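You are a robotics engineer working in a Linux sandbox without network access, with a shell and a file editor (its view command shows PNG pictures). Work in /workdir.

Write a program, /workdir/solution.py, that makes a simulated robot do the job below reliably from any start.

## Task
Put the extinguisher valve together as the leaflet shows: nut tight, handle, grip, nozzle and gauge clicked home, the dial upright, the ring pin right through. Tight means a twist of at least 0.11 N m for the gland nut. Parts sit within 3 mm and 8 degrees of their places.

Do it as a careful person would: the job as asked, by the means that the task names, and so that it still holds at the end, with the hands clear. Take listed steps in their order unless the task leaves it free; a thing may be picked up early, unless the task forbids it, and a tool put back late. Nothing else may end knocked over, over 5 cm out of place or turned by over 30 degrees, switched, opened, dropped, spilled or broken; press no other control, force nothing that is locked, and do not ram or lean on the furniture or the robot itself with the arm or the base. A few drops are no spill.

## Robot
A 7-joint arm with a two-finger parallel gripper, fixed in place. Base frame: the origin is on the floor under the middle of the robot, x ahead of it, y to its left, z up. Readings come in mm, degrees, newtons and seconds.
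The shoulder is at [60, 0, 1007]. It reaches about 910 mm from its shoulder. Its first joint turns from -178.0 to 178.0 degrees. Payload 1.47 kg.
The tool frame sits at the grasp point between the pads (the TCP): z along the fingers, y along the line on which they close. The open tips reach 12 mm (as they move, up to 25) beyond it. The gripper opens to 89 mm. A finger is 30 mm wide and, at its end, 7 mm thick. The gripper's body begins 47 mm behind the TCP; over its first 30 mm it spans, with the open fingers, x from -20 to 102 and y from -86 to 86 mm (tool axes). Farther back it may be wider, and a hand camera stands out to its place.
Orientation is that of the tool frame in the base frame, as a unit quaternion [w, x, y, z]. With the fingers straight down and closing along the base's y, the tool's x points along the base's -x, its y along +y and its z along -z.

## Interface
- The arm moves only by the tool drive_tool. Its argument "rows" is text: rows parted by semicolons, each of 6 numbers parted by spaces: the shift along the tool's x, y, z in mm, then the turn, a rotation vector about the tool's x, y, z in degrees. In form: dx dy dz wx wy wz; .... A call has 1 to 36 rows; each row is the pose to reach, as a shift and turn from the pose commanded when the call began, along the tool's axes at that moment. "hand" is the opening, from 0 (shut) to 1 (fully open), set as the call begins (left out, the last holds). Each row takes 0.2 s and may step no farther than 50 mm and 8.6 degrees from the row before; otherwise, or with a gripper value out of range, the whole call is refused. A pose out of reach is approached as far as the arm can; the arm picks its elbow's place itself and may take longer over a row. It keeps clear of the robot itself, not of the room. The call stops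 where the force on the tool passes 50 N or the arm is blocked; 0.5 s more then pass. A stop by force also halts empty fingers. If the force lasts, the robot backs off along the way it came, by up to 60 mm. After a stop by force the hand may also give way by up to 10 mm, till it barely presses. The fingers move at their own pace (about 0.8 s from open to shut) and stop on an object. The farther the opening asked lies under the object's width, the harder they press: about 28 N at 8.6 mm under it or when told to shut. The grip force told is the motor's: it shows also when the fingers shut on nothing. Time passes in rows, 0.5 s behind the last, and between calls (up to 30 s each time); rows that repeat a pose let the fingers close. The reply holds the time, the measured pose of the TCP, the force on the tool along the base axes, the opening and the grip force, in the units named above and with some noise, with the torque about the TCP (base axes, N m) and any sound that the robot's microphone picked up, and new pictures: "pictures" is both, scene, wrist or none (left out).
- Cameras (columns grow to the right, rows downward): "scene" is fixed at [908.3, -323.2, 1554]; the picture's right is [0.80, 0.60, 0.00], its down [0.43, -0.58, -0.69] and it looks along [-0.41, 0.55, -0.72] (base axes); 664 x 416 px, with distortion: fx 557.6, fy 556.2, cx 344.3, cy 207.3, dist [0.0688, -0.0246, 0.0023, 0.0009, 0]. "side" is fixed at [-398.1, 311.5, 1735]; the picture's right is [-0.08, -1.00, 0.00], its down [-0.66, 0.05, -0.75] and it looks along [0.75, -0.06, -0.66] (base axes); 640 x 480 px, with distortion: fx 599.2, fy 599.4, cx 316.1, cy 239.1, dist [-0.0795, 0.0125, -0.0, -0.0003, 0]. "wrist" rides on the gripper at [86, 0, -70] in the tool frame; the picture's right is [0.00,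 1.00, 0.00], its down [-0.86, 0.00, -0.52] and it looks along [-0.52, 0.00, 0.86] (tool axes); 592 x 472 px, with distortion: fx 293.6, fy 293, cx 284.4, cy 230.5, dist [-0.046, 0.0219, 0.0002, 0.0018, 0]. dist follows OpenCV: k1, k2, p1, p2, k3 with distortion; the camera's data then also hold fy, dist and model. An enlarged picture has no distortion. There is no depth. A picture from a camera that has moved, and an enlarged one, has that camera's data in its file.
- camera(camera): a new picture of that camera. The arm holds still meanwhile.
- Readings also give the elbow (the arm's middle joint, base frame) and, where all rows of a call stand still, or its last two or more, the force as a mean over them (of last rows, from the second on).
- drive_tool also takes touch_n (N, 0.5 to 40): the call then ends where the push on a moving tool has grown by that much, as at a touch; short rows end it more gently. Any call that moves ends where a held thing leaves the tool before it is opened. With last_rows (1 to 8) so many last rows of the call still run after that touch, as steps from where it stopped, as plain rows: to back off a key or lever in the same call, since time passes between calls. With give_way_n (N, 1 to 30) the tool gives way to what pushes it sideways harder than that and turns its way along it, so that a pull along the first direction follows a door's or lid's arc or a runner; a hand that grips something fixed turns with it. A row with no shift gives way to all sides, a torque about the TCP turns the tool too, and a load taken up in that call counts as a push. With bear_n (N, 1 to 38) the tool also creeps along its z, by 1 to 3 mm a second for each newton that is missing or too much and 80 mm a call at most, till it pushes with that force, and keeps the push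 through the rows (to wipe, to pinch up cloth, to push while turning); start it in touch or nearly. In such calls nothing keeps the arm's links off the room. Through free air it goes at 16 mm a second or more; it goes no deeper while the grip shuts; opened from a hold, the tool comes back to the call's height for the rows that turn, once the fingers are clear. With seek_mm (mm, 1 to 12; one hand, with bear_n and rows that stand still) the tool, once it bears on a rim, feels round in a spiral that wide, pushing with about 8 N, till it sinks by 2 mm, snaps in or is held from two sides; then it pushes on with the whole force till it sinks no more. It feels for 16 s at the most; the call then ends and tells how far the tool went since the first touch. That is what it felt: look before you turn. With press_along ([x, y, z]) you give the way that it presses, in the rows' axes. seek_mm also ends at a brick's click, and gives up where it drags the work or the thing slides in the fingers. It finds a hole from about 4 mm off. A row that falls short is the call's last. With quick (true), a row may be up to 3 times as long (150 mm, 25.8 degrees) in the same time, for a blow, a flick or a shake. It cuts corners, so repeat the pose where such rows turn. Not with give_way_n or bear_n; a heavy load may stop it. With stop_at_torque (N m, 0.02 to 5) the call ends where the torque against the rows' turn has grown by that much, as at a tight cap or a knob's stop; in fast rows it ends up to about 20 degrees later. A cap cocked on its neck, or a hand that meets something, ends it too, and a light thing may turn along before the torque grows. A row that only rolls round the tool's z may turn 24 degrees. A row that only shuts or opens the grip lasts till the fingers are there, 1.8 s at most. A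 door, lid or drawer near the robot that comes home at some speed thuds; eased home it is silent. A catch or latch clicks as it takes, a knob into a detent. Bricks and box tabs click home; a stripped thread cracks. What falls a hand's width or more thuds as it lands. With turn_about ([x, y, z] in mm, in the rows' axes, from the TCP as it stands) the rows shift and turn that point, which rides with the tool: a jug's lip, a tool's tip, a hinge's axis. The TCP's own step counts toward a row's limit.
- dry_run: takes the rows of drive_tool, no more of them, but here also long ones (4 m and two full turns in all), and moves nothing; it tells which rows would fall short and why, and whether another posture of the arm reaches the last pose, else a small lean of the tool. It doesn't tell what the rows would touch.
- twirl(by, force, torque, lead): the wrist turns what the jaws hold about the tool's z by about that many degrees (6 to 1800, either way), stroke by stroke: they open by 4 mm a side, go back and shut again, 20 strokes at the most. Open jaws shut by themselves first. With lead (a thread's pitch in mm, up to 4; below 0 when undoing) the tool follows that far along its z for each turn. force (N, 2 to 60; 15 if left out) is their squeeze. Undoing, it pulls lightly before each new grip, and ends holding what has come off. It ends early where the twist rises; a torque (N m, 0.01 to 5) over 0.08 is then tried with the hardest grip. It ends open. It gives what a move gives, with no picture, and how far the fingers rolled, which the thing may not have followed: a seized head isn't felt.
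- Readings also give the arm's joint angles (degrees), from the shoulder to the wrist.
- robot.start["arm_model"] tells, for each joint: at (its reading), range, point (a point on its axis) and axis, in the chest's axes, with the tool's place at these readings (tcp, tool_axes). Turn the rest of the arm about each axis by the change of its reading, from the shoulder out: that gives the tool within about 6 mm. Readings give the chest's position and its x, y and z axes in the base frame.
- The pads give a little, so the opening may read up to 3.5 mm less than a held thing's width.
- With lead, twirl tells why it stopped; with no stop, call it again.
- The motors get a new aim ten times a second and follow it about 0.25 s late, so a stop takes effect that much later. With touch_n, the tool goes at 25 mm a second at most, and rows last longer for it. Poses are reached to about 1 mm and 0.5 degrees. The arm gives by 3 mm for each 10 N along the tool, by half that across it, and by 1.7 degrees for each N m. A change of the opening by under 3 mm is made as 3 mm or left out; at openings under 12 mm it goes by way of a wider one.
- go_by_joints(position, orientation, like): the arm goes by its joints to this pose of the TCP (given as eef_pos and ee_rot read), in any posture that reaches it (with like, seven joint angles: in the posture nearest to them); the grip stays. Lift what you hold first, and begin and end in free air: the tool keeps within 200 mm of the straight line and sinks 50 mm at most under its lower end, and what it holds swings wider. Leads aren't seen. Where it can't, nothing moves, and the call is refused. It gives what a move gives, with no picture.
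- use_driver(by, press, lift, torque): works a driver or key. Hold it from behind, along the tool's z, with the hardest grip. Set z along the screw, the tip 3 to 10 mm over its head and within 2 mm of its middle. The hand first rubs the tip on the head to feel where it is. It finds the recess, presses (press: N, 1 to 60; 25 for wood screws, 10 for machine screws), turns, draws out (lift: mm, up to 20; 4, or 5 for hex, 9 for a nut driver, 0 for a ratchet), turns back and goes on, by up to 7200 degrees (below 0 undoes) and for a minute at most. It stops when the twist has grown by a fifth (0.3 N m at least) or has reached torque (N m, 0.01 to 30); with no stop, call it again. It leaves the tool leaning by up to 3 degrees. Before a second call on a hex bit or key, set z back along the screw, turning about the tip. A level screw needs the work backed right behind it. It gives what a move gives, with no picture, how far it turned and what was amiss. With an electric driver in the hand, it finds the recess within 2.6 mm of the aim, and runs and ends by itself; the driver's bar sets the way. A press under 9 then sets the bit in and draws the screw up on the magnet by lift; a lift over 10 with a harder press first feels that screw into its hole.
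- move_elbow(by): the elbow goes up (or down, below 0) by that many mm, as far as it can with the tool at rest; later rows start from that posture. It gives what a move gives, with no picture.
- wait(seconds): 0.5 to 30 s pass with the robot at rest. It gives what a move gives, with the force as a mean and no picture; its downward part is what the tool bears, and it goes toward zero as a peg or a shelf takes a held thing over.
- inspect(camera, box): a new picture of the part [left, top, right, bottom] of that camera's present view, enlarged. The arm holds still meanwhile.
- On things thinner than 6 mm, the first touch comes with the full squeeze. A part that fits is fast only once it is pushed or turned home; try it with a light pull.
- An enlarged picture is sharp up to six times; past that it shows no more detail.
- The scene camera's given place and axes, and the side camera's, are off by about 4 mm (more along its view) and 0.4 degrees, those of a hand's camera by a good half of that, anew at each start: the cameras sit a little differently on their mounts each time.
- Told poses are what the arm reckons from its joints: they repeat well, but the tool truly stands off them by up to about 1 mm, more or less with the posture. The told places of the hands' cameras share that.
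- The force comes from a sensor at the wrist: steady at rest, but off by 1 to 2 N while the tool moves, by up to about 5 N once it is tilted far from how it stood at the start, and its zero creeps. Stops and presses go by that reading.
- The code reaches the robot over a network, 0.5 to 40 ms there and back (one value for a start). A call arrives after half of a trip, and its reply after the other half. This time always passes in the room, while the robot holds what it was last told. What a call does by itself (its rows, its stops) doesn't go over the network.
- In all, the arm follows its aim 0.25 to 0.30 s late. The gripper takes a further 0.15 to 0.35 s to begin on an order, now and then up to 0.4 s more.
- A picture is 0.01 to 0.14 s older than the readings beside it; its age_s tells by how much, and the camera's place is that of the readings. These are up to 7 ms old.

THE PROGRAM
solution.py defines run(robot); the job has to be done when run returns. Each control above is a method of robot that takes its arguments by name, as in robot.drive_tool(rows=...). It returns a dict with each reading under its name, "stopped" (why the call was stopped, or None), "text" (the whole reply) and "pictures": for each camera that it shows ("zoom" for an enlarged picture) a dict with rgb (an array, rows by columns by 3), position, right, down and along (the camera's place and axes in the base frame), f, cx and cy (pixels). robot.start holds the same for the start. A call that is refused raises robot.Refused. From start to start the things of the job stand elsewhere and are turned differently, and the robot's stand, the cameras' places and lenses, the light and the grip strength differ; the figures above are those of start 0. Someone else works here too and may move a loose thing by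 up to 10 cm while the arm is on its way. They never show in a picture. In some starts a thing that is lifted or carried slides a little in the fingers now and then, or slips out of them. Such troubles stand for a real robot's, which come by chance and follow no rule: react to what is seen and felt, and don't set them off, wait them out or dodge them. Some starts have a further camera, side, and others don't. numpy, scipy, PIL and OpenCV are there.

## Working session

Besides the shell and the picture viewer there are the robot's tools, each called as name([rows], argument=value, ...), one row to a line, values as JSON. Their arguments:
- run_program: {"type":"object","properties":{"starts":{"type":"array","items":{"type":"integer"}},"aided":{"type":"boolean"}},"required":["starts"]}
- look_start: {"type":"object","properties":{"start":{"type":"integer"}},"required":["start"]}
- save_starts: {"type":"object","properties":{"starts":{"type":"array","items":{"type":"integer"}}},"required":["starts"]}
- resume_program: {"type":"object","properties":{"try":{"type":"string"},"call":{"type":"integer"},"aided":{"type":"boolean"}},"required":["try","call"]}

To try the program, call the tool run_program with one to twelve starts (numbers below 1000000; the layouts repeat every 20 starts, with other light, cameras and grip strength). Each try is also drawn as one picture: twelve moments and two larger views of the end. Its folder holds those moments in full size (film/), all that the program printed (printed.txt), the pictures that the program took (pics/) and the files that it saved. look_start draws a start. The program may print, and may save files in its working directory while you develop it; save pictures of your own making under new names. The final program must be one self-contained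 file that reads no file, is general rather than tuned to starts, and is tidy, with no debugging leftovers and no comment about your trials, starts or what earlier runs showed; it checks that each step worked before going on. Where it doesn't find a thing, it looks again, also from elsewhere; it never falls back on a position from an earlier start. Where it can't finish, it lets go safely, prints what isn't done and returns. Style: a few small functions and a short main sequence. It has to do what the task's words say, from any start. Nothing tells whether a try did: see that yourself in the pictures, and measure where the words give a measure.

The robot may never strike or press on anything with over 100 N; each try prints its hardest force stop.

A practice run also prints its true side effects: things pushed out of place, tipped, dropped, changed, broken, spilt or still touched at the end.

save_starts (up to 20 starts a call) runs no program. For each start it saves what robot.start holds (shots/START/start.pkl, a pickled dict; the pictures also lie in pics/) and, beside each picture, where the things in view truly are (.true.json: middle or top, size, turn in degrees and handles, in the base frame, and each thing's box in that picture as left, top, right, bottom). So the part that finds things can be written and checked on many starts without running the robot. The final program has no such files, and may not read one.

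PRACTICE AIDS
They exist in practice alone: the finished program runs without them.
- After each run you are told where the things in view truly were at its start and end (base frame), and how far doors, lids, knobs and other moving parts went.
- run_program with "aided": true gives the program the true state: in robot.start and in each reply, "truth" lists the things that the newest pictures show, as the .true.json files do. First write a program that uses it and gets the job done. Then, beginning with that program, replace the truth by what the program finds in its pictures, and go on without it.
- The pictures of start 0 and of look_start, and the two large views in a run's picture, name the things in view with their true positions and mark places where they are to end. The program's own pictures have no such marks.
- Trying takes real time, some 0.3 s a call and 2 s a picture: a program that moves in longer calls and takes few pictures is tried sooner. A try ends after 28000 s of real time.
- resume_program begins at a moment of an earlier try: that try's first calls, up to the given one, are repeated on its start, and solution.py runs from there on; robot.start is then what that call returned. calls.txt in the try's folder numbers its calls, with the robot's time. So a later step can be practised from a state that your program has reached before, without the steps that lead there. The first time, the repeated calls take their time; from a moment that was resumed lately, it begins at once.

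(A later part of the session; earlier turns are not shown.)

```bash
cd /workdir && cat src/5_parts.py src/6_cell.py src/7_find.py
```

```text
# ---------------------------------------------------------------- the parts

@dataclass(eq=False)
class Holds:
    """Holds on a part that share the direction of the hand."""
    grasp: np.ndarray       # the tool's pose in the part's frame
    shifts: np.ndarray      # from there to each hold, along the tool's axes
    costs: np.ndarray
    width: float
    seats: bool             # firm enough to put the part home with

    def fitted(self, shape):
        """Those of the holds in which nothing but the pads touches the part."""
        hand = hand_shape(self.width + 1.5)
        free = clearances(hand, self.grasp, self.shifts @ self.grasp[:3, :3].T, [(shape, SAME)], 1) > 0
        return replace(self, shifts=self.shifts[free], costs=self.costs[free])


def pinches(patch, close, ahead, width, leans, least, seats=True, cost=0.):
    """Holds whose pads cover at least that share of a patch of the part's middle plane."""
    groups = []
    for lean, side in product(leans, (1, -1)):
        z = apply(turn(close, lean), ahead)
        F = frame(z, side * np.cross(close, z), np.mean(patch, 0))
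        x, _, depth = apply(inv(F), patch).T
        dx, dz = grid(range(-20, 21, 2), np.arange(depth.min() + 1, depth.max() + 6, 1.5)).T[:2, :, None]
        cover = ramp(15 - np.abs(x - dx), .5, 4) * ramp(dz - depth, 0, 4) * (dz - depth < 28)
        off_centre = (cover * (x - dx)).sum(1) / (20 * cover.sum(1) + 1e-6)
        costs, firm = cost + 3 * (1 - cover.mean(1)) + (lean / 45) ** 2 + off_centre ** 2, cover.mean(1) >= least
        groups.append(Holds(F @ shift(-tip_reach(width) * Z), (dx * X + dz * Z)[firm], costs[firm], width, seats))
    return [group for group in groups if len(group.costs)]


def axis_patch(low, high):
    return np.outer(np.linspace(low, high, 12), Z)


@dataclass(eq=False)
class Part:
    name: str
    shape: Shape
    rests: list             # the ways in which it can lie, handiest first
    symmetries: list
    holds: list = ()
    seat: np.ndarray = None     # where the hand brings it, in the valve's frame
    way: np.ndarray = None      # the direction in which it goes there
    lead: float = 0.            # the length of that way
    touch: float = 8.           # the force at which it counts as caught on that way
    entered: float = 3.     # how much of the way may then be left if it is rightly in
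    sunk: float = None      # its height when it stands in the holder
    settles: float = 0.     # how far it goes on from there
    clicks: bool = False
    stopovers: list = None      # the ways in which to set it down, if not its rests
    pose: np.ndarray = None
    rest: int = 0
    plan: object = None
    placed: bool = False
    home: bool = False
    guesses: tuple = ()

    def __post_init__(self):
        self.stopovers = self.stopovers or self.rests
        self.rests = [shift(-self.landmark(R)[1] * [1, 1, 0] - bottom(self.shape, R) * Z) @ R for R in self.rests]
        self.holds = [group for group in (group.fitted(self.shape) for group in self.holds) if len(group.costs)]

    def landmark(self, T):
        """Colour and place of a painted point that lies high up and near the middle, if possible in the main colour."""
        points, colours = apply(T, self.shape.painted), self.shape.colours
        merit = points[:, 2] - .2 * norm((points - points.mean(0))[:, :2]) + 4 * (colours == np.bincount(colours).argmax())
        best = np.argmax(merit.round(2))
        return COLOURS[colours[best]], points[best]

    def placements(self, rest, count):
        """A rest at so many turns about the upright, unless they are all alike."""
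        return [rest] if len(self.symmetries) > 2 and abs(rest[2, 2]) > .99 else [S @ rest for S in spins(360 / count)]


BONNET = Part("bonnet", bonnet_shape(), [SAME], spins(90))


def make_parts():
    """The parts in the leaflet's order."""
    round_, steep, flat = spins(15), (0, 15, 30, 38, 45, 52, 60), (60, 70, 80, 90, 105, 120, 135, 150)
    both = sorted({k * a for a in steep for k in (1, -1)})
    tip, sides, dropped = partial(turn, Y), [turn(X, 90), turn(X, -90)], shift(10 * Z) @ turn(Y, 90)
    front, ring = pose(np.column_stack([X, Z, -Y])), 59.5 * Z
    spring = Part("spring", spring_shape(), [SAME, tip(90)], round_ + [shift(24 * Z) @ tip(180) @ S for S in round_],
                  pinches(axis_patch(13, 23.5), Y, -Z, 14, steep, .25)
                  + pinches(axis_patch(4, 20), Y, -Z, 14, (80, 90), .3, False)
                  + pinches(2.5 * around(Z, 6) + 12 * Z, Z, X, 24, (0,), .6, False, 2),
                  shift(94.5 * Z), -Z, 16, 3, sunk=17.8, settles=30.5)
    stem = Part("stem", stem_shape(), [SAME, tip(98)], round_,
                pinches(axis_patch(27, 42), Y, -Z, 8, steep, .15)
                + pinches(axis_patch(10, 16), Y, -Z, 15.8, (80, 90, 100), .5, False),
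                shift(79 * Z), -Z, 28, 4, sunk=8.8)
    nut = Part("gland nut", nut_shape(), [SAME, tip(90), tip(180)], round_,
               pinches(axis_patch(3, 15.5), Y, -Z, 27, steep, .4) + pinches(axis_patch(.5, 15.5), Y, -Z, 27, flat, .3, False),
               shift(94.2 * Z), -Z, 36, 4, settles=5, stopovers=[SAME, tip(90), dropped])
    handle = Part("handle", handle_shape(), [SAME, *sides, tip(211), tip(180), tip(90)], [SAME],
                  pinches([(x, 0, z) for x in (-6, 2, 10) for z in range(28, 51, 4)], Y, -Z, 37.6, both, .6)
                  + pinches([(x, 0, z) for x in (-6, 2, 10) for z in range(4, 51, 8)], Y, -X, 37.6, both, .25, False, 2)
                  + [g for k in (1, -1) for z, leans in ((24, (35, 42, 48, 54, 70, 90)), (3, (110, 125, 135, 145)))
                     for g in pinches(axis_patch(z, z + 21) + (2, 17.3 * k, 0), X, -Z, 45.7, -k * np.array(leans), .4, False)],
                  shift(77 * Z), -Z, 54, 6, 5, clicks=True)
    grip = Part("grip", grip_shape(), [SAME, *sides, tip(175)], [SAME],
                pinches([(x, 0, z) for x in range(-20, 5, 4) for z in (11, 13, 15)], Y, -Z, 27.8, both, .3)
                + pinches([(x, 0, z) for x in range(-8, 8, 4) for z in (4, 8, 12)], Y, -X, 27.8, both, .3, False, 2)
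                + [g for k in (1, -1) for g in pinches(grid(range(-38, -13, 4), (7 * k, 11 * k), 8), Z, -k * Y, 15.8,
                                                       (-30, 0, 30), .4, False, 2)],
                shift([20, 0, 124]), -Z, 16, 6, 4.5, clicks=True, stopovers=[SAME, turn(X, 42), turn(X, -42), tip(-65), *sides, tip(175)])
    pin = Part("ring pin", pin_shape(), [turn(X, 90)], spins(180),
               pinches(ring + 12.8 * around(Y, 20), Y, -Z, 4, both, .4)
               + [g for k in (1, -1) for g in pinches([ring], X, k * Y, 28.6, (-15, 0, 15), .2, cost=2)],
               shift([-11.9, 26, 119]) @ front, Y, 51, 6, sunk=3)
    gauge = Part("gauge", gauge_shape(), [SAME, *(tip(a) @ S for a in (90, 47) for S in spins(90)), tip(180)], [SAME],
                 [g for S in round_ for g in pinches(axis_patch(12, 23), S[:3, 1], -Z, 30, steep, .55)]
                 + [g for S in spins(30) for g in pinches(axis_patch(10.5, 23), S[:3, 1], -Z, 30, flat[3:], .35, False)],
                 shift([0, -19.2, 60]) @ front, Y, 17, 6, 4.5, sunk=9.6, clicks=True, stopovers=[SAME, tip(90), dropped])
    nozzle = Part("nozzle", nozzle_shape(), [tip(85.7), tip(180)], round_,
                  pinches(axis_patch(32, 41), Y, -Z, 19.4, (45, 60, 70, 80, 86, 95), .4)
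                  + pinches(axis_patch(51, 55), Y, -Z, 23, steep[2:] + flat[1:4], .8, False)
                  + pinches(axis_patch(10, 19), Y, Z, 16, steep[2:] + flat[1:4], .3, False)
                  + pinches(2.5 * around(Z, 6) + 27.6 * Z, Z, X, 55.2, (0,), .6, False, 2),
                  shift([21, 0, 60]) @ tip(90), -X, 17, 5, 6.5, sunk=8.8, clicks=True)
    return [spring, stem, nut, handle, grip, pin, gauge, nozzle]
# ---------------------------------------------------------------- moving among the things

BENCH_HEIGHT = 750.


def between(T, U, count):
    way = twist(inv(T) @ U)
    return [T @ nudge(way * k / count) for k in range(1, count + 1)]


class Cell(Arm):
    """The arm together with what is known of the bench around it."""

    def __init__(self, robot):
        self.valve = shift(BENCH_HEIGHT * Z)
        self.fixtures, self.strangers, self.outline, self.parts = [], [], None, make_parts()
        self.held, self.in_hand = None, SAME
        super().__init__(robot)

    def call(self, control, **arguments):
        reply = super().call(control, **arguments)
        if self.held and self.opening < 1.5:
            part, self.held, self.aim = self.held, None, self.T
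            part.pose = None
            raise Trouble(f"the {part.name} slipped out of the fingers")
        return reply

    @property
    def carried(self):
        return self.T @ self.in_hand

    @property
    def table(self):
        return self.valve[2, 3]

    def on_bench(self, points, margin):
        return (points[:, :2] @ self.outline[:, :2].T + self.outline[:, 2]).max(1) < -margin

    def things(self, *without):
        placed = [(p.shape, p.pose) for p in self.parts if p.pose is not None and p not in (self.held, *without)]
        return self.fixtures + self.strangers + placed

    def screened(self, views):
        """The views, with the valve marked as hiding what lies behind it."""
        for view in views:
            view.screens += [(UPRIGHT, self.valve)] + [(p.shape, p.pose) for p in self.parts if p.home]
        return views

    def moving(self, T):
        return [(hand_shape(round(self.opening)), T)] + ([(self.held.shape, T @ self.in_hand)] if self.held else [])

    def lowest(self, T):
        return min(bottom(*thing) for thing in self.moving(T)) - self.table

    def gap(self, T, within):
        return min(clearance(*thing, self.things(), within) for thing in self.moving(T))

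    def raised(self, T, q, height):
        """A pose and posture above T at the given height, drawn in or pushed out as far as the reach needs."""
        rise, inward = height - self.lowest(T), unit((self.chain.shoulder - T[:3, 3]) * [1, 1, 0])
        if rise <= 0:
            return T, q
        goals = [shift(rise * Z + pull * inward) @ T for pull in (0, 30, -40, 70, -80, 120, 190)]
        postures, reached = self.chain.solve(goals, q)
        least = self.gap(T, 8) - 1.5
        for i in np.argsort(np.isinf(self.chain.strain(postures, self.table)), kind="stable"):
            if reached[i] and all(self.gap(U, 8) > least for U in between(T, goals[i], 8)):
                return goals[i], postures[i]
        return None

    def travel(self, T, q, **guard):
        """Go up, over by the joints and down to pose T in posture q, as low as is safe."""
        self.aim = self.T
        for height in (105, 150, 200, 260, 340):
            start, end = self.raised(self.aim, self.q, height), self.raised(T, q, height)
            if not (start and end):
                continue
            postures = np.linspace(start[1], end[1], 25)
            poses = self.chain.forward(postures)[0]
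            least = min(self.gap(start[0], 30) - 8, self.gap(end[0], 30) - 8)
            if all(self.lowest(U) > 85 and self.gap(U, 30) > max(least, 3) for U in poses):
                break
        else:
            raise Trouble("no free way was found")
        if start[0] is not self.aim:
            self.glide(start[0])
        hops = int(np.clip(np.ceil(np.abs(start[1] - end[1])[:6].max() / 70), 1, 4))
        for k in range(24 // hops, 24, 24 // hops):
            self.swing(poses[k], postures[k])
        self.swing(*end)
        if end[0] is not T:
            self.glide(T, **guard)

    def glide(self, T, **guard):
        if not self.line(T, 30, **guard) or norm(self.T[:3, 3] - T[:3, 3]) > 5:
            self.aim = self.T
            raise Trouble("the hand was held up on its way")

    def look(self, point, radius, side=0, elevation=55, distance=200, subject=None):
        """A picture of the point from about `side` degrees off the direction in which the robot stands."""
        toward = self.chain.shoulder - point
        azimuth = np.degrees(np.arctan2(toward[1], toward[0])) + side
        changes = np.array(list(product((0, -25, 25, -50, 50), (0, -14, 14, 28), range(0, 360, 45))))
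        ways = [heading(azimuth + a, min(elevation + e, 88)) for a, e, _ in changes]
        goals = [frame(-way, np.cross(Z, way), point + distance * way) @ turn(Z, roll) @ inv(CAMERA @ self.mounts["wrist"])
                 for way, roll in zip(ways, changes[:, 2])]
        postures, strain = self.chain.postures(goals, self.table)
        cost = strain + (changes[:, 0] / 25) ** 2 + (changes[:, 1] / 18) ** 2 + norm(postures - self.q) / 150
        for shape, U in self.things(subject) if subject else ():
            cost += 4 * shape.hides(apply(inv(U), point + distance * np.array(ways)), apply(inv(U), point), -4)
        for i in np.argsort(cost)[:np.isfinite(cost).sum()]:
            if self.lowest(goals[i]) > 50 and self.gap(goals[i], 25) >= 25:
                with suppress(Trouble):
                    self.travel(goals[i], postures[i])
                    if self.opening < 80 and clearance(hand_shape(FULL_OPENING), self.T, self.things()) > 8:
                        self.fingers(FULL_OPENING)
                    return self.picture(point, radius)
        if distance > 450:
            raise Trouble("no place to look from was found")
        return self.look(point, radius, side, elevation, distance + 70, subject)


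# ---------------------------------------------------------------- finding the things

WORK_PLACE = grid(range(-345, 440, 3), range(-230, 210, 3))


def sight_valve(cell, view):
    """Placements of the valve's jig at the blue patches of a picture, as (score, pose)."""
    mask = cv2.morphologyEx((view.colours()[0] > .5).astype(np.uint8), cv2.MORPH_CLOSE, np.ones((5, 5)))
    _, _, sizes, centres = cv2.connectedComponentsWithStats(mask)
    found = []
    for size, centre in zip(sizes[1:, 4], centres[1:]):
        spot = view.on_plane(centre, cell.table + 10) - 10 * Z
        area = size * (norm(spot - view.eye) / view.f) ** 2 / max(.2, unit(view.eye - spot)[2])
        if 1500 < area < 20000 and norm((spot - cell.chain.shoulder)[:2]) < 1000:
            facing = [S for S in spins(10) if S[:3, 1] @ (spot - cell.chain.shoulder) > 0]
            found += search(BODY, facing, spot + grid(*[range(-24, 25, 3)] * 2), [view], 4, 1)
    return found


def valve_sightings(cell):
    """Likely poses of the valve: from the fixed cameras first, then from the wrist on a round over the bench."""
    fixed = [View(picture) for name, picture in cell.lenses.items() if name != "wrist"]
    rounds = ([cell.look((cell.chain.shoulder + 520 * heading(a)) * [1, 1, 0] + cell.table * Z, 600, 0, 65, 500)]
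              for a in (15, -35, 65, -80, 110))
    for views in chain([fixed], rounds):
        found = sorted((f for view in views for f in sight_valve(cell, view)), key=lambda f: -f[0])
        yield from (T for score, T in found[:2] if score > .55)


def find_valve(cell):
    """Find the valve body, and measure on it how the wrist camera sits on its mount."""
    for T in valve_sightings(cell):
        cell.fixtures = [(BODY, T), (LEAFLET, T @ shift(150 * Y))]
        views = [cell.look(apply(T, 45 * Z), 110, 0, 70, 320)]
        pixels = views[0].rgb.reshape(-1, 3)
        cell.wood = views[0].wood = np.median(pixels[pixels[:, 0] > 1.2 * pixels[:, 2]], 0)
        turns = [pose(T[:3, :3]) @ turn(Z, a) for a in range(-12, 13, 3)]
        T = search(BODY, turns, T[:3, 3] + grid(*[range(-20, 21, 2)] * 2), views, 2.5, 1)[0][1]
        views += [cell.look(apply(T, 50 * Z), 80, *way) for way in ((-75, 45, 230), (0, 80, 210), (75, 45, 230), (0, 42, 220))]
        T, score = fit(BODY, T, views, (6, 6, 10, .02, .02, 4), mount_play=(3, 3, 5, .4, .4, .4),
                       reaches=(6, 5, 4, 3, 2.5, 2, 1.5, 1.2, .8, .6, .5))
        if score > .35:
            cell.valve, cell.mounts["wrist"] = T, inv(views[0].told) @ views[0].T
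            cell.fixtures = [(BODY, T), (LEAFLET, T @ shift(150 * Y))]
            return
    raise Lost("the valve body was not found")


def survey(cell, side):
    """Pictures of the whole work place, from two directions."""
    tiles = apply(cell.valve, grid((-200, 30, 260), (-105, 80)))
    return cell.screened([cell.look(tile, 150, side + k, 58, 400) for k in (-35, 35) for tile in tiles])


def coloured(views, colour, points):
    """For each point, the share of the pictures that show the colour there."""
    votes, count = np.zeros(len(points)), np.zeros(len(points))
    for view in views:
        seen = view.read(view.clear, points)
        votes += seen * view.read(view.evidence(5)[BINS + COLOURS.index(colour)], points) / 100
        count += seen
    return votes / np.maximum(count, 1)


def find_fixtures(cell, views):
    """The leaflet, the parts' holder and the outline of the bench."""
    area, facing = apply(cell.valve, WORK_PLACE), pose(cell.valve[:3, :3])
    spots = apply(cell.valve, grid(range(-150, 151, 5), range(125, 230, 4)))
    spots = spots[(coloured(views, "bright", spots + apply(facing, (0, 4, 9))) > .5)
                  & (coloured(views, "wood", spots - apply(facing, 9 * Y)) > .5)]
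    leaflet = search(LEAFLET, [facing @ turn(Z, a) for a in np.arange(-21, 21, 1.2)], spots, views, 4, 1)
    spots = area[coloured(views, "dark", area + 18 * Z) > .5]
    spots = spots[np.mean([coloured(views, "dark", spots + 18 * Z + 48 * d) for d in around(Z, 12)], 0) > .75]
    holder = search(HOLDER, spins(3, 180), spots, views, 3.5, 1)
    if leaflet and leaflet[0][0] > .45:
        cell.fixtures[1] = LEAFLET, leaflet[0][1]
    if holder and holder[0][0] > .45:
        cell.fixtures[2:] = [(HOLDER, fit(HOLDER, holder[0][1], views, (4, 4, .2, 0, 0, 3), reaches=(4, 3, 2, 1.5, 1))[0])]
    cell.outline = ConvexHull(area[coloured(views, "wood", area) > .9][:, :2]).equations


def floor_spots(cell):
    """Points of the work place, each at the height of what is there to lie on."""
    spots = apply(cell.valve, WORK_PLACE)
    spots = spots[cell.on_bench(spots, -10)]
    for shape, T in cell.fixtures:
        covered = shape.contains(apply(inv(T), spots + 6 * Z))
        if shape is LEAFLET:
            spots = spots[~covered]
        else:
            spots[covered, 2] += 17.8 if shape is HOLDER else 9.8
    return spots


@dataclass(eq=False)
class Sighting:
    part: Part
    pose: np.ndarray
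    rest: int
    score: float
    doubt: float            # how unusual it is to lie like that

    @property
    def middle(self):
        return apply(self.pose, self.part.shape.middle)

    def overlaps(self, other):
        return clearance(self.part.shape, self.pose, [(other.part.shape, other.pose)], 0) < -1.5 or norm(self.middle - other.middle) < 8


def ranked(sightings):
    return sorted((f for f in sightings if f.score > .4), key=lambda f: -f.score)


def refine(cell, sighting, views, slack, loose=False):
    """The sighting fitted closely and rated. A loose fit lets the part lean."""
    play = (3, 3, 3, 6, 6, 6) if loose else (3, 3, .6, 0, 0, 8)
    T, score = matched(sighting.part.shape, sighting.pose, views, play, cell.fixtures[2:], slack=slack)
    return replace(sighting, pose=T, score=score - sighting.doubt - .04 * loose)


def trials(cell, part, views, floor):
    """The ways in which a part may lie, as (number of the rest, pose, spots where its colour shows)."""
    sockets = [s for shape, T in cell.fixtures if shape is HOLDER and part.sunk for s in apply(T, SOCKETS)]
    for socket in sockets:
        if norm((floor - socket)[:, :2]).min(initial=9) < 5:
            yield 0, SAME, socket + grid((-2, 0, 2), (-2, 0, 2), part.sunk)
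    for number, rest in enumerate(part.rests):
        colour, landmark = part.landmark(rest)
        yield number, rest, floor[coloured(views, colour, floor + landmark) > .5]


def sightings(cell, part, views, slack, floor, enough):
    """Distinct likely placements of a part, best first. Rarer rests are tried only while none scores `enough`."""
    found = []
    for number, rest, spots in trials(cell, part, views, floor):
        for score, T in search(part.shape, part.placements(rest, max(16, int(part.shape.radius))), spots, views, slack):
            borne = cell.on_bench(apply(T, [part.shape.middle]), 4)[0]
            if score > .4 and borne and (rest is SAME or clearance(part.shape, T, cell.fixtures, 0) > -4.5):
                perched = rest is not SAME and bottom(part.shape, T) > cell.table + 5
                found.append(refine(cell, Sighting(part, T, number, score, .03 * min(number, 2) + .08 * perched), views, slack))
        if any(f.score > enough for f in found):
            break
    found = ranked(found + [refine(cell, f, views, slack, True) for f in ranked(found)[:2]])
    return [f for i, f in enumerate(found) if not any(f.overlaps(better) for better in found[:i])]


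def recognise(cell, views, slack, floor, wanted=None):
    """Sightings of all loose things, best first. One that shares its place with another loses by it."""
    found = []
    for part in [BONNET, *(p for p in cell.parts[::-1] if not p.home)]:
        found += sightings(cell, part, views, slack, floor, 1 if part is wanted else .7)
        for f in found:
            if f.part is part and f.score > .75 and not wanted and part is not BONNET:
                floor = floor[~part.shape.contains(apply(inv(f.pose), floor * [1, 1, 0] + f.middle * Z))]
    rivals = [max((g.score for g in found if g is not f and g.overlaps(f)), default=0) for f in found]
    return ranked(replace(f, score=f.score - .2 * ramp(rival - f.score, -.1, .2)) for f, rival in zip(found, rivals))


def take_stock(cell, side):
    """Survey the bench and note where each thing is most likely to be."""
    views = survey(cell, side)
    find_fixtures(cell, views)
    found = recognise(cell, views, 3, floor_spots(cell))
    cell.strangers = [(BONNET.shape, f.pose) for f in found if f.part is BONNET and f.score > .6]
    for part in cell.parts:
        if not part.home:
            part.guesses = [f.pose for f in found if f.part is part][:3]
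            if part.pose is None or any(f.part is part and f.score > .7 for f in found):
                part.pose = next(iter(part.guesses), None)


def examine(cell, part, T):
    """Look closely at where the part should be, and take over its exact pose if it is there."""
    middle, radius = apply(T, part.shape.middle), part.shape.radius
    views = [cell.look(middle, 1.15 * radius + 22, side, 52, 190 + radius, part) for side in (-50, 50)]
    cell.fixtures[2:] = [(HOLDER, fit(HOLDER, U, views, (1, 1, .1, 0, 0, .5), cell.things()[3:])[0]) for _, U in cell.fixtures[2:]]
    floor = floor_spots(cell)
    floor = floor[norm((floor - middle)[:, :2]) < radius + 20]
    found = [f for f in recognise(cell, cell.screened(views), 2.4, floor, part) if f.part is part and f.score > .55]
    if found:
        part.pose, part.rest = found[0].pose, found[0].rest
    return bool(found)


def locate(cell, part):
    """Find the part exactly; if it is not where it was last seen, survey the bench again from other sides."""
    if part.pose is not None and examine(cell, part, part.pose):
        return
    for side in (0, 40, -40):
        part.pose = None
        take_stock(cell, side)
        if any(examine(cell, part, guess) for guess in part.guesses):
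            return
    part.pose = None
    raise Lost(f"the {part.name} was not found")
```

```bash
cd /workdir && cat src/8_plan.py src/9_job.py; cat dev/x_log.py dev/x_note.py dev/build.sh dev/t17.py
```

```text
# ---------------------------------------------------------------- choosing holds

MARGIN = 9      # how much wider than a part the fingers open


@dataclass(eq=False)
class Plan:
    """One hold, with the part's pose and the arm's posture where it is taken and where it is brought."""
    cost: float
    group: Holds
    grasp: np.ndarray
    poses: list
    postures: list
    seating: bool


class Site:
    """How easily each of a part's holds can be had while the part is at some pose."""

    def __init__(self, cell, part, T):
        self.cell, self.part, self.rated = cell, part, {}
        self.floor = min(cell.table, bottom(part.shape, T))
        self.poses = np.array([T @ S for S in part.symmetries])
        goals = np.array([self.poses @ group.grasp for group in part.holds])
        self.strain, self.postures = np.full(goals.shape[:2], np.inf), np.zeros((*goals.shape[:2], 7))
        downward = goals[..., 2, 2] < .1
        if downward.any():
            self.postures[downward], self.strain[downward] = cell.chain.postures(goals[downward], cell.table)

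    def rate(self, number):
        """Costs of a group's holds for each of the part's equivalent poses."""
        if number not in self.rated:
            group, strain = self.part.holds[number], self.strain[number]
            costs = self.rated[number] = np.full((len(strain), len(group.costs)), np.inf)
            for i in np.argsort(strain):
                T = self.poses[i] @ group.grasp
                moves = group.shifts @ T[:3, :3].T
                low = bottom(hand_shape(group.width), T) + moves[:, 2] - self.floor
                if strain[i] < costs.min() + 1 and low.max() > 0:
                    gaps = clearances(hand_shape(group.width, MARGIN), T, moves, self.cell.things(self.part), 8)
                    crowding = 4 * ramp(low, 3, 0) + 5 * ramp(gaps, 3, .3) + ramp(gaps, 8, 3)
                    costs[i] = np.where((low > 0) & (gaps > .3), strain[i] + crowding, np.inf)
        return self.rated[number]


def best_hold(here, there, seating):
    """The cheapest Plan that takes the part from one site to the other, or None."""
    groups, best = here.part.holds, None
    bounds = here.strain.min(1) + there.strain.min(1) + [g.costs.min() if g.seats or not seating else np.inf for g in groups]
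    for n in np.argsort(bounds):
        if bounds[n] >= (best.cost if best else np.inf):
            break
        costs = groups[n].costs + here.rate(n).min(0) + there.rate(n).min(0)
        k = costs.argmin()
        if costs[k] < (best.cost if best else np.inf):
            ends = [(site, site.rate(n)[:, k].argmin()) for site in (here, there)]
            best = Plan(costs[k], groups[n], groups[n].grasp @ shift(groups[n].shifts[k]),
                        [site.poses[i] for site, i in ends], [site.postures[n, i] for site, i in ends], seating)
    return best


def free_spots(cell, part):
    """Places on the bench to set the part down at: the roomiest within easy reach first."""
    spots = apply(cell.valve, grid(range(-260, 281, 20), range(-180, 141, 20)))
    spots = spots[cell.on_bench(spots, part.shape.radius + 12)]
    clouds = [apply(T, shape.cloud[::4]) for shape, T in cell.things(part)]
    room = np.min([norm(spots[:, None, :2] - cloud[:, :2]).min(1) for cloud in clouds], 0) - part.shape.radius
    cost = ((norm((spots - cell.chain.shoulder)[:, :2]) - 520) / 110) ** 2 + 4 * ramp(room, 80, 0)
    floor, chosen = floor_spots(cell), []
    for i in np.argsort(cost):
        level = floor[norm(floor - spots[i]).argmin()]
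        if room[i] > 5 and norm(level - spots[i]) < 4 and all(norm(spots[i] - other) > 90 for other in chosen):
            chosen.append(spots[i])
    return chosen[:2]


def stopover_sites(cell, part, T, spots):
    for spot, U in product(spots, part.placements(T, 12)):
        foot = apply(U, part.shape.middle) * [1, 1, 0] + bottom(part.shape, pose(U[:3, :3])) * Z
        yield Site(cell, part, shift(spot - foot) @ U)


def cheapest(site, goals):
    """The best Plan from a site to one of the goals, its cost including the way on from there; or None."""
    plans = [(best_hold(site, goal, onward == 0), onward) for goal, onward in goals]
    return min((replace(p, cost=p.cost + onward) for p, onward in plans if p), key=lambda p: p.cost, default=None)


def best_stopover(cell, part, here, seat):
    """A Plan that sets the part down so that it can be taken better; or None."""
    spots, known = free_spots(cell, part), [(seat, 0)]
    for T in part.stopovers:
        sites = list(stopover_sites(cell, part, T, spots))
        onward = [cheapest(site, known) for site in sites]
        goals = sorted(((site, 3 + (p.cost if p else 30)) for site, p in zip(sites, onward)), key=lambda g: g[1])
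        plan = cheapest(here, goals)
        if plan:
            return plan
        known += goals[:4]


def choose_plan(cell, part):
    """Straight to the seat if that is handy, else by way of the bench. A dial has to be read from above first."""
    here, seat = Site(cell, part, part.pose), Site(cell, part, cell.valve @ part.seat)
    plans = [best_hold(here, seat, True)] if part.name != "gauge" or part.pose[2, 2] > .9 else [None]
    if not plans[0] or plans[0].cost > 9:
        plans.append(best_stopover(cell, part, here, seat))
    if not any(plans):
        raise Trouble(f"no hold on the {part.name} was found")
    return min(filter(None, plans), key=lambda p: p.cost)


# ---------------------------------------------------------------- handling

def go_near(cell, T, q, offset):
    """Travel to the pose that lies by an offset beside T, in the posture akin to q."""
    near = shift(offset) @ T
    postures, reached = cell.chain.solve([near], q)
    if not reached[0]:
        raise Trouble("the way to a hold is out of reach")
    cell.travel(near, postures[0], touch_n=8)


def take(cell, part):
    """Grip the part as planned, after a last look, and lift it."""
    plan, width = part.plan, part.plan.group.width
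    T = plan.poses[0] @ plan.grasp
    cell.fingers(width + MARGIN)
    go_near(cell, T, plan.postures[0], -45 * T[:3, 2])
    view = cell.picture(apply(plan.poses[0], part.shape.middle), part.shape.radius + 15)
    seen, score = matched(part.shape, plan.poses[0], [view], (1.2, 1.2, .5, .3, .3, 1.5), cell.things(part))
    note("pregrasp", part, seen, score, plan.poses[0])
    if score < .42:
        raise Trouble(f"the {part.name} is no longer where it was")
    T = seen @ plan.grasp
    cell.home_in(T @ shift(-30 * Z))
    if cell.advance(T[:3, 2], 30, touch_n=4) > 3:
        raise Trouble(f"the fingers met something at the {part.name}")
    cell.fingers(0)
    if not max(2, width - 3.5) < cell.opening < width + 2.5:
        cell.fingers(width + MARGIN)
        raise Trouble(f"the {part.name} was not gripped properly")
    cell.held, cell.in_hand = part, inv(plan.grasp @ nudge(twist(inv(T) @ cell.T) * [1, 0, 1, 0, 1, 0]))
    cell.advance(Z, 25)


def let_go(cell):
    """Open the fingers a little and draw them back."""
    cell.held.pose, cell.held = cell.carried, None
    cell.line(cell.T, opening=cell.opening + MARGIN)
    cell.advance(cell.T[:3, 2], -40)


def measure_hold(cell, view):
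    """Find how the held part sits between the pads now: it may have slid on the way."""
    part, pads = cell.held, cell.T @ shift(15 * Z)
    T, score = matched(part.shape, cell.carried, [view], (1.5, .3, 1.5, .5, 1.5, .5), cell.things(), pads)
    note("inhand", part, T, score, cell.carried)
    cell.in_hand = inv(cell.T) @ T


def set_down(cell, goal, posture):
    """Put the held part on the bench or into the holder, in that pose."""
    shape = cell.held.shape
    go_near(cell, goal @ inv(cell.in_hand), posture, 22 * Z)
    measure_hold(cell, cell.picture(apply(cell.carried, shape.middle), shape.radius + 15))
    cell.home_in(shift(20 * Z) @ goal @ inv(cell.in_hand))
    if cell.advance(-Z, 22, touch_n=2.5) > 7:
        raise Trouble(f"the {cell.held.name} met something as it was set down")
    let_go(cell)


def recover(cell):
    """Put back what is held, and get the hand clear of everything."""
    with suppress(Trouble):
        if cell.held:
            set_down(cell, cell.held.plan.poses[0], cell.held.plan.postures[0])
    with suppress(Trouble):
        if cell.held:
            cell.advance(-Z, cell.lowest(cell.T), touch_n=3)
            let_go(cell)
        elif min(cell.gap(cell.T, 15), cell.lowest(cell.T)) < 15:
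            cell.line(cell.T @ shift(-35 * Z), 15, 1)


# ---------------------------------------------------------------- assembling

def line_up(cell, part, way):
    """Line the held part up before its seat by sight. Returns its pose at the seat."""
    before, goal = shift(-part.lead * way), part.plan.poses[1]
    cell.line(before @ goal @ inv(cell.in_hand), 15, 1)
    view = cell.picture((apply(cell.carried, part.shape.middle) + apply(cell.valve, 70 * Z)) / 2, 70)
    measure_hold(cell, view)
    valve = fit(BODY, cell.valve, [view], (1, 1, 1, .2, .2, .3), cell.things()[1:] + cell.moving(cell.T)[1:])[0]
    note("host", None, valve, 0, cell.valve)
    goal = valve @ inv(cell.valve) @ goal
    if clearance(hand_shape(round(cell.opening)), goal @ inv(cell.in_hand), cell.things(), 1) < -1:
        raise Trouble(f"the {part.name} has slid too far in the fingers")
    cell.home_in(before @ goal @ inv(cell.in_hand))
    return goal


def slide_in(cell, part, goal, way):
    """Move the held part to its seat, feeling for the opening where it catches, and click it in."""
    def left():
        return (goal - cell.carried)[:3, 3] @ way

    idle, cell.clicked = cell.force, False
    for seeks in range(3):
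        if seeks:
            cell.seek(way)
        cell.advance(way, max(0, left() + 6), touch_n=part.touch)
        note("left %.1f" % left())
        if left() < part.entered:
            if part.clicks:
                cell.press(way, left() + 3, 40, idle)
                note("pressed %.1f" % left())
            return True
    cell.advance(way, left() - part.lead)
    return False


def insert(cell, part):
    way = cell.valve[:3, :3] @ part.way
    go_near(cell, part.plan.poses[1] @ inv(cell.in_hand), part.plan.postures[1], -part.lead * way)
    if not any(slide_in(cell, part, line_up(cell, part, way), way) for _ in range(2)):
        raise Trouble(f"the {part.name} did not go in")
    part.placed = True
    let_go(cell)


def push_home(cell, part):
    """Press on the back of a placed part with the finger tips."""
    way, goal, opening = cell.valve[:3, :3] @ part.way, part.plan.poses[1], max(0, part.plan.group.width - 10)
    hand = pose((goal @ part.plan.grasp)[:3, :3])
    leading_edge = apply(hand, (np.clip(150 * way @ hand[:3, 0], -15, 15), 0, tip_reach(opening)))
    T = shift(apply(goal, part.shape.cloud[:, 2].max() * Z) - leading_edge) @ hand
    cell.fingers(opening)
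    go_near(cell, T, part.plan.postures[1], -20 * way)
    cell.home_in(shift(-20 * way) @ T)
    idle = cell.force
    left = cell.advance(way, 20, touch_n=4)
    note("tips at %.1f" % left)
    cell.press(way, left + 3 * part.clicks, 43 if part.clicks else 8, idle)
    cell.advance(way, -15)


def tighten(cell):
    """Grip the placed nut from above and screw it down until the twist rises."""
    goals = [cell.valve @ shift((98 + tip_reach(27)) * Z) @ turn(X, 180) @ S for S in spins(30)]
    postures, strain = cell.chain.postures(goals, cell.table)
    best = np.argmin(strain + (postures[:, 6] / 150) ** 2)
    cell.fingers(38)
    go_near(cell, goals[best], postures[best], 35 * Z)
    cell.home_in(shift(30 * Z) @ goals[best])
    if cell.advance(-Z, 30, touch_n=4) > 3:
        raise Trouble("the fingers met something at the nut")
    tight = any("torque" in str(cell.call("twirl", by=720, force=20, torque=.2, lead=1.5)["stopped"]) for _ in range(3))
    cell.aim = cell.T
    cell.advance(Z, 45)
    if not tight:
        raise Trouble("the nut did not get tight")


def home_pose(cell, part):
    return shift(part.settles * cell.valve[:3, :3] @ part.way) @ part.plan.poses[1]


def check_seat(cell, part):
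    """Look whether the part is at its seat at all, and return whether it is right home there."""
    home, hidden = home_pose(cell, part), part.settles > 20
    middle, way = apply(home, part.shape.middle), cell.valve[:3, :3] @ part.way
    sides = [(0, 88)] if hidden else [(-50, 35), (50, 35)]
    views = [cell.look(middle, part.shape.radius + 40, *side, 220) for side in sides]
    others = [] if hidden else cell.things(part)
    fits = [matched(part.shape, shift(-out * way) @ home, views, (2, 2, 2, 3, 3, 3), others) for out in (0, 4, 8)]
    T, score = max(fits, key=lambda f: f[1] - .03 * ramp(norm((f[0] - home)[:3, 3]), 2, 4))
    note("final", part, T, score, home)
    part.placed = score > .45
    part.pose = T if part.placed else None
    return part.placed and norm(apply(T, part.shape.middle) - middle) < 2.5 and norm(twist(inv(home) @ T)[3:]) < 6


def advance_part(cell, part):
    """Bring the part one stage nearer to being home."""
    if part.plan and part.plan.seating and part.pose is None:
        cell.clicked = False
        check_seat(cell, part)
    if not part.placed:
        locate(cell, part)
        part.plan = choose_plan(cell, part)
        note("plan")
        take(cell, part)
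        if not part.plan.seating:
            return set_down(cell, part.plan.poses[1], part.plan.postures[1])
        insert(cell, part)
    if part.name == "gland nut":
        tighten(cell)
    elif part.clicks and not cell.clicked:
        push_home(cell, part)
    if part.clicks and not cell.clicked:
        raise Trouble(f"the {part.name} did not click")
    if not check_seat(cell, part):
        if part.placed and part.name != "gland nut":
            push_home(cell, part)
        raise Trouble(f"the {part.name} is not in its place")
    part.pose, part.home = home_pose(cell, part), True


def install(cell, part):
    """Work on one part until it is home, putting right what goes wrong."""
    troubles = 0
    for _ in range(12):
        try:
            advance_part(cell, part)
        except Lost:
            raise
        except Trouble as trouble:
            print(f"{trouble}; trying again")
            recover(cell)
            troubles += 1
            if part.plan:
                part.plan.group.costs = part.plan.group.costs + 1
            if troubles % 3 == 0 and not part.placed:
                take_stock(cell, 25 * (-1) ** troubles)
        if part.home:
            return
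    raise Lost(f"the {part.name} could not be fitted")


def run(robot):
    cell = Cell(robot)
    parked = cell.T, cell.q
    try:
        find_valve(cell)
        take_stock(cell, 0)
        for part in cell.parts:
            install(cell, part)
    except Trouble as trouble:
        print(f"Stopped: {trouble}. Not done: {', '.join(p.name for p in cell.parts if not p.home)}.")
        recover(cell)
    with suppress(Trouble):
        cell.travel(*parked)

import pickle, time
np.set_printoptions(precision=2, suppress=True, linewidth=200)
LOG = open('log.txt', 'w')
def log(*a): LOG.write(' '.join(map(str, a)) + '\n'); LOG.flush()
TRUTH, PICS, T0 = {}, [], time.time()
KNOWN = ('stopped', 'text', 'time_s', 'eef_pos', 'ee_rot', 'force', 'torque', 'gripper_width', 'grip_force', 'joint angles', 'elbow', 'chest position', 'chest axes', 'truth', 'pictures', "heard", "joints allow a turn about the tool's z of", "mean force")
_call = Arm.call
NCALL, HELD = [0], []
def _logged(self, control, **k):
    try: r = _call(self, control, **k); NCALL[0] += 1
    except Trouble as e:
        log("  REFUSED %d" % NCALL[0], e, "from q", self.q, {a: np.round(b, 2) for a, b in k.items() if a != "rows"}); raise
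    for t in r.get("truth", []): TRUTH[t["name"] + (str([round(c / 20) for c in t["centre"][:2]]) if t["name"].startswith("tap") else "")] = t
    if "gripper_width" in r:
        V = getattr(self, "valve", SAME)
        extra = ""
        with suppress(IndexError, AttributeError):
            part = [p for p in self.parts if not p.home][0]; t = truth_of(part); c = np.array(t["centre"])
            extra = "| %s %s/%s" % (apply(inv(V), c).round(0), t.get("tilt", 0), t.get("yaw"))
            if self.held: extra += " tool %s" % apply(inv(self.T), c).round(1); HELD.append((NCALL[0], part.name, self.T, c, t.get("tilt", 0), t.get("yaw"), self.opening)); pickle.dump(HELD, open("held.pkl", "wb"))
        log("    %d [%s] t=%.1f r=%d" % (NCALL[0], control[:5], r["time_s"], time.time() - T0), apply(inv(V), r["eef_pos"]).round(1), "w", r["gripper_width"], "F", (V[:3, :3].T @ self.force).round(1), extra, r.get("heard", ""), (r["stopped"] or "")[:60], [(k, r[k]) for k in r if k not in KNOWN and not k.startswith("stopped")] or "")
    elif control == "inspect":
        p = dict(r["pictures"]["zoom"]); ok, p["rgb"] = cv2.imencode(".png", p["rgb"])
        pickle.dump(dict(picture=p, hand=self.T, opening=self.opening, camera=k["camera"], mount=self.mounts[k["camera"]], q=self.q, truth=r.get("truth"), valve=getattr(self, "valve", None)), open("v_%03d.pkl" % len(PICS), "wb"))
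        log("    %d [picture %d]" % (NCALL[0], len(PICS))); PICS.append(1)
    return r
Arm.call = _logged
def truth_of(part):
    return [v for k, v in TRUTH.items() if part.name.split()[-1] in k and not k.startswith('tap')][0]
NOTES = []
def note(what, part=None, T=None, score=0, before=None):
    cell = CELL[0]
    if what == "plan":
        p = [p for p in cell.parts if not p.home][0]; pl = p.plan
        return log("PLAN", p.name, "rest", p.rest, "SEAT" if pl.seating else "STOPOVER", "%.1f" % pl.cost, "w", pl.group.width, "tilts", [int(angle((U @ pl.grasp)[:3, 2], -Z)) for U in pl.poses], "at", apply(inv(cell.valve), apply(p.pose, p.shape.middle)).round(0), "call", NCALL[0])
    if T is None: return log("  " + what, "clicked" * cell.clicked, "call", NCALL[0])
    V = pose(cell.valve[:3, :3]); mid = part.shape.middle if part else 70 * Z
    d = apply(T, mid) - apply(before, mid); s = "  %s %s p%d %.2f moved %s turn %s" % (what, part.name.split()[-1] if part else "", len(PICS) - 1, score, apply(inv(V), d).round(1), twist(inv(before) @ T)[3:].round(1))
    t = None
    if part and TRUTH:
        with suppress(IndexError):
            t = truth_of(part); e = np.array(t["centre"]) - apply(T, mid); s += " err %s tilt %s/%.0f" % (apply(inv(V), e).round(1), t.get("tilt"), angle(T[:3, 2], Z))
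    log(s)
    names = {id(BODY): "BODY", id(LEAFLET): "LEAFLET", id(HOLDER): "HOLDER", id(BONNET.shape): "BONNET", **{id(p.shape): i for i, p in enumerate(cell.parts)}}
    pic = len(PICS) - 1
    if what == "inhand" and EXTRA:
        for camera in cell.lenses:
            if camera != "wrist": cell.picture((apply(T, mid) + apply(cell.valve, 70 * Z)) / 2 if norm(apply(T, mid) - apply(cell.valve, 70 * Z)) < 120 else apply(T, mid), 70, camera)
    NOTES.append(dict(what=what, part=part and cell.parts.index(part), T=T, before=before, score=score, pic=pic, truth=t, hand=cell.T, wood=cell.wood, valve=cell.valve, things=[(names[id(s)], U) for s, U in cell.things(part)]))
    pickle.dump(NOTES, open("notes.pkl", "wb"))
CELL, EXTRA = [], True
_stock = take_stock
def take_stock(cell, side):
    if EXTRA and cell.outline is None:
        _stock(cell, side)
        for camera in cell.lenses:
            if camera != "wrist": log("CALIB", camera, len(PICS)); cell.picture(apply(cell.valve, 50 * Z), 80, camera)
    else: _stock(cell, side)
def save(cell, tag):
    pickle.dump(dict(valve=cell.valve, mounts=cell.mounts, lenses={k: dict(v, rgb=v['rgb'].shape) for k, v in cell.lenses.items()}, wood=cell.wood, outline=cell.outline, fixtures=[T for _, T in cell.fixtures], strangers=[T for _, T in cell.strangers],
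        parts=[(p.pose, p.rest, p.home, p.placed, p.plan and dict(vars(p.plan), group=p.holds.index(p.plan.group))) for p in cell.parts], start={k: v for k, v in cell.start.items() if k != "pictures"}, held=cell.parts.index(cell.held) if cell.held else None, in_hand=cell.in_hand, aim=cell.aim), open("c_%d.pkl" % NCALL[0], "wb"))
    log("CHECKPOINT", tag, NCALL[0])
def restore(robot, path):
    I = pickle.load(open(path, "rb")); now = robot.start; robot.start = dict(I["start"], **{k: v for k, v in now.items() if k != "pictures"}); robot.start["pictures"] = {}
    NCALL[0] = int(path.split("_")[-1][:-4])
    cell = Cell(robot); cell.start = I["start"]
    for k in "valve mounts wood outline in_hand aim".split(): setattr(cell, k, I[k])
    cell.lenses = {k: dict(v, rgb=np.zeros(v["rgb"], np.uint8)) for k, v in I["lenses"].items()}
    cell.fixtures = list(zip((BODY, LEAFLET, HOLDER), I["fixtures"])); cell.strangers = [(BONNET.shape, T) for T in I["strangers"]]
    for p, (p.pose, p.rest, p.home, p.placed, pl) in zip(cell.parts, I["parts"]):
        p.plan = pl and Plan(**dict(pl, group=p.holds[pl["group"]]))
    cell.held = None if I["held"] is None else cell.parts[I["held"]]
    return cell
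_init = Cell.__init__
def _cell(self, robot): CELL.append(self); self.start = robot.start; _init(self, robot)
Cell.__init__ = _cell
_advance = advance_part
def advance_part(cell, part): save(cell, part.name); _advance(cell, part)
_print = print
def print(*a): log("PRINT", *a, "call", NCALL[0]); _print(*a)
_run = run
def run(robot):
    import traceback, resource
    try: _run(robot)
    except Exception: log("CRASH", traceback.format_exc()[-900:])
    log("END calls", NCALL[0], "real %d s" % (time.time() - T0), "cpu %d s" % time.process_time(), "rss", resource.getrusage(0).ru_maxrss // 1000, "home", "".join("01"[p.home] for p in CELL[0].parts))
#!/bin/bash
# usage: build.sh [extra dev files...]  -> solution.py ; dev/lib.py is the importable copy without extras
cd /workdir; cat src/*.py > dev/lib.py; cat dev/lib.py "$@" > solution.py; python3 -m py_compile solution.py
"""fixed cameras: calibrate and show the in-hand pictures"""
from tools import *
from lib import *
import re
def calib(run):
    N=notes(run); V=N[0]['valve']; M={}
    for cam,k in re.findall(r'CALIB (\w+) (\d+)',open(rundir(run)+'/log.txt').read()):
        v=getview(run,int(k),SAME,N[0]['wood'])
        f=search(BODY,[pose(V[:3,:3])],V[:3,3]+grid(*[range(-30,31,2)]*2),[v],2,1)
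        if not f: print(cam,'not seen'); continue
        v.T=V@inv(f[0][1])@v.T
        T,s=fit(BODY,V,[v],[0]*6,mount_play=(5,5,10,.3,.3,.5),reaches=(3,2.5,2,1.5,1.2,.8,.6,.5))
        M[cam]=inv(v.told)@v.T; print(run,cam,'%.2f %.2f'%(f[0][0],s),twist(M[cam]).round(1))
    return M
if __name__=='__main__':
    run=(int(sys.argv[1]),int(sys.argv[2])); M=calib(run); ims=[]; names=[]
    for n in notes(run):
        if n['what']!='inhand': continue
        for j in range(3):
            d=raw(run,n['pic']+j); v=getview(run,n['pic']+j,M.get(d['camera']),n['wood'])
            ims.append(crop(v,parts()[n['part']].shape,[n['T']],260,margin=1.5)); names.append('%d %s'%(n['pic']+j,d['camera']))
    sheet(ims[:30],'v/a.png',6,None,names)
```

View /workdir/start0/pics/000_scene.png

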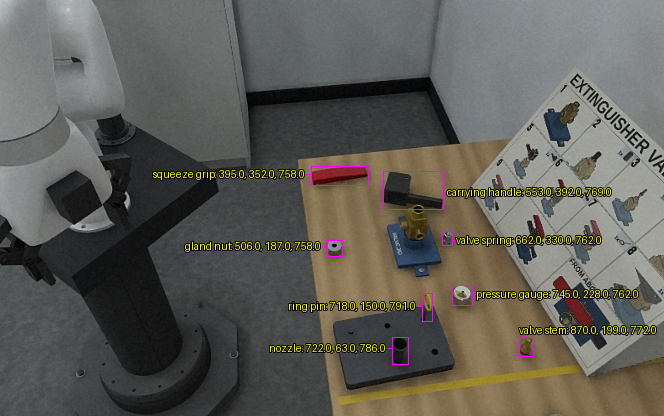

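```bash
cd /workdir && ls runs | tail -20; ls runs/024_start5 | head -30; ls dev; cat dev/tools.py; cat dev/odd.py
```

```text
018_start34
018_start36
019_start2
019_start5
020_start2
020_start5
021_start5
022_start0
022_start2
022_start5
022_start9
023_start0
023_start2
023_start5
024_start0
024_start13
024_start18
024_start2
024_start3
024_start5
c_102.pkl
c_141.pkl
c_167.pkl
c_206.pkl
c_245.pkl
c_281.pkl
c_345.pkl
c_40.pkl
c_72.pkl
calls.txt
film
film.png
held.pkl
log.txt
notes.pkl
pics
printed.txt
solution.py
v_000.pkl
v_001.pkl
v_002.pkl
v_003.pkl
v_004.pkl
v_005.pkl
v_006.pkl
v_007.pkl
v_008.pkl
v_009.pkl
v_010.pkl
v_011.pkl
base0.py
body.pkl
body2.pkl
build.sh
calls.sh
e1.py
e10.py
e11.py
e12.py
e2.py
e3.py
e4.py
e5.py
e6.py
e7.py
e8.py
e9.py
ed.py
ex.py
g1.py
k1.py
kin1.py
lib.py
m1.py
m2.py
m3.py
m4.py
m5.py
mock.py
odd.py
py
seeks.py
show.sh
slides.py
snaps.py
t1.py
t10.py
t11.py
t12.py
t13.py
t14.py
t15.py
t16.py
t17.py
t18.py
t2.py
t3.py
t4.py
t5.py
t6.py
t7.py
t8.py
t9.py
tools.py
vis0.py
x_common.py
x_log.py
x_note.py
import numpy as np, cv2, pickle, glob, json, os, sys
np.set_printoptions(precision=2, suppress=True, linewidth=160)
def ray(p,u,v):
    if 'dist' in p:
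        K=np.array([[p['f'],0,p['cx']],[0,p.get('fy',p['f']),p['cy']],[0,0,1]])
        x,y=cv2.undistortPoints(np.array([[[u,v]]],float),K,np.array(p['dist'],float))[0,0]
    else: x,y=(u-p['cx'])/p['f'],(v-p['cy'])/p.get('fy',p['f'])
    d=np.array(p['right'])*x+np.array(p['down'])*y+np.array(p['along']); return np.array(p['position'],float),d/np.linalg.norm(d)
def onz(p,u,v,z):
    o,d=ray(p,u,v); return o+d*(z-o[2])/d[2]
def tri(obs):
    A=np.zeros((3,3));b=np.zeros(3);R=[]
    for p,u,v in obs:
        o,d=ray(p,u,v);M=np.eye(3)-np.outer(d,d);A+=M;b+=M@o;R.append((M,o))
    X=np.linalg.solve(A,b);return X,[round(float(np.linalg.norm(M@(X-o))),2) for M,o in R]
def load(run,name):
    f=glob.glob(f'/workdir/runs/{run}*/**/s_{name}.pkl',recursive=True); return pickle.load(open(f[0],'rb'))
def sheet(ims,out,cols=2,size=None,names=None,gamma=1.0):
    g=[]
    for i,x in enumerate(ims):
        im=(x['rgb'] if isinstance(x,dict) else x)[:,:,::-1].copy()
        if gamma!=1: im=(255*(im/255.)**gamma).astype(np.uint8)
        if size is None: size=im.shape[1::-1]
        if im.shape[1::-1]!=tuple(size): im=cv2.resize(im,size,interpolation=cv2.INTER_AREA)
        n=names[i] if names else (x.get('name','') if isinstance(x,dict) else '')
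        cv2.putText(im,str(n),(4,16),0,0.55,(0,255,255),1); g.append(im)
    while len(g)%cols: g.append(g[0]*0)
    cv2.imwrite(out,np.vstack([np.hstack(g[i:i+cols]) for i in range(0,len(g),cols)]))
def rundir(run): return glob.glob(f'/workdir/runs/{int(run):03d}_*')[0]
def raw(run,i):
    d=pickle.load(open(f'{rundir(run)}/v_{i:03d}.pkl','rb')); d['picture']['rgb']=cv2.imdecode(d['picture']['rgb'],1); return d
def getview(run,i,mount=None,wood=None):
    import lib
    d=raw(run,i); v=lib.View(d['picture'],d['mount'] if mount is None else mount,[(lib.hand_shape(round(d['opening'])),d['hand'])],wood); v.raw=d; return v
def draw(view,things,colour=(0,255,0),im=None,scale=1):
    import lib
    if im is None: im=cv2.resize(view.rgb,None,fx=scale,fy=scale,interpolation=cv2.INTER_CUBIC)
    for shape,T in things:
        p,_=lib.visible_edges(shape,T,view)
        for u,v in (view.project(p)[0]+.5)*scale-.5:
            if 0<=u<im.shape[1]-1 and 0<=v<im.shape[0]-1: im[int(round(v)),int(round(u))]=colour
    return im
def rundir(run):
    if isinstance(run,tuple): return f'/workdir/runs/{run[0]:03d}_start{run[1]}'
    return glob.glob(f'/workdir/runs/{int(run):03d}_*')[0]
def S(i): return (15 if i<10 else 16,i)
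def info(i): return pickle.load(open(rundir(S(i))+'/s_all.pkl','rb'))
class FakeRobot:
    class Refused(Exception): pass
    def __init__(s,i): s.start=pickle.load(open(f'/workdir/shots/{i%20}/start.pkl','rb'))
    def camera(s,camera): return {'pictures':s.start['pictures']}
def offline(i):
    import lib
    I=info(i);cell=lib.Cell(FakeRobot(i));cell.valve,cell.mounts['wrist']=I['valve'],I['mount']
    px=getview(S(i),0).rgb.reshape(-1,3);cell.wood=np.median(px[px[:,0]>1.2*px[:,2]],0)
    cell.fixtures=[(lib.BODY,cell.valve),(lib.LEAFLET,cell.valve@lib.shift(150*lib.Y))]
    return cell,cell.screened([getview(S(i),k,None,cell.wood) for k in range(5,17)]),I['truth']
def notes(run): return pickle.load(open(rundir(run)+'/notes.pkl','rb'))
_P=[]
def parts():
    import lib
    if not _P: _P.extend(lib.make_parts())
    return _P
def things_of(n):
    import lib
    return [(parts()[k].shape if isinstance(k,int) else lib.BONNET.shape if k=='BONNET' else getattr(lib,k),U) for k,U in n['things']]
def crop(view,shape,poses,size=400,gamma=.7,margin=1.25):
    import lib
    cols=[(0,255,0),(255,0,255),(0,255,255)]
    uv=view.project(lib.apply(poses[0],shape.cloud))[0];c=(uv.min(0)+uv.max(0))/2;h=max((uv.max(0)-uv.min(0)).max()/2*margin,40);k=size/2/h
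    im=cv2.warpAffine(view.rgb,np.array([[k,0,size/2-k*c[0]],[0,k,size/2-k*c[1]]]),(size,size),flags=cv2.INTER_CUBIC);im=(255*(im/255.)**gamma).astype(np.uint8)
    for T,col in zip(poses,cols):
        p,_=lib.visible_edges(shape,T,view);p=p[view.sees(p)]
        for u,v in (view.project(p)[0]-c)*k+size/2: cv2.circle(im,(int(round(u)),int(round(v))),1,col,-1)
    return im
"""odd.py RUN [START..]: the unusual lines of a run's logs"""
import sys,re,glob
run=int(sys.argv[1])
for d in sorted(glob.glob('/workdir/runs/%03d_start*'%run),key=lambda d:int(d.split('start')[1])):
    if sys.argv[2:] and d.split('start')[1] not in sys.argv[2:]: continue
    print('==',d.split('/')[-1]); last=None; seen={}
    for l in open(d+'/log.txt'):
        l=re.sub(r' +',' ',l.rstrip()) if not re.match(r'    \d',l) else ('HEARD '+re.sub(r' +',' ',l.strip())[:20]+' '+' '.join(re.findall('pop|thud|crack|knock|bang',l)) if re.search('pop|thud|crack|knock|bang',l) else '')
        l=l.replace('[ ','[').replace(' ]',']').strip()
        show=l.startswith(('PRINT','END','CRASH','REFUSED','HEARD','tips')) or 'Error' in l
        m=re.match(r'(pregrasp|inhand|final) (\w+) p\d+ ([\d.]+) moved \[(.*?)\] turn \[(.*?)\](?: err \[(.*?)\] tilt (\d+)/(\d+))?',l)
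        if m:
            v=[[abs(float(x)) for x in (g or '0').split()] for g in m.groups()[3:6]]
            show=float(m[3])<.55 or max(v[0])>1.8 or max(v[1])>3.5 or max(v[2])>2.3 or (m[7] and abs(int(m[7])-int(m[8]))>3.5)
        if l.startswith('left'): show=float(l.split()[1])>3; l+=' '+last
        if l.startswith('PLAN'): last=l.split(' rest')[0].split()[-1]; show='STOPOVER' in l and last!='handle' or float(re.search(r'(SEAT|STOPOVER) ([\d.]+)',l)[2])>7
        key=re.sub(r'[-\d. ]','',l)
        if show:
            seen[key]=seen.get(key,0)+1
            if seen[key]<=2: print(' ',l.replace('; trying again','')[:150])
```

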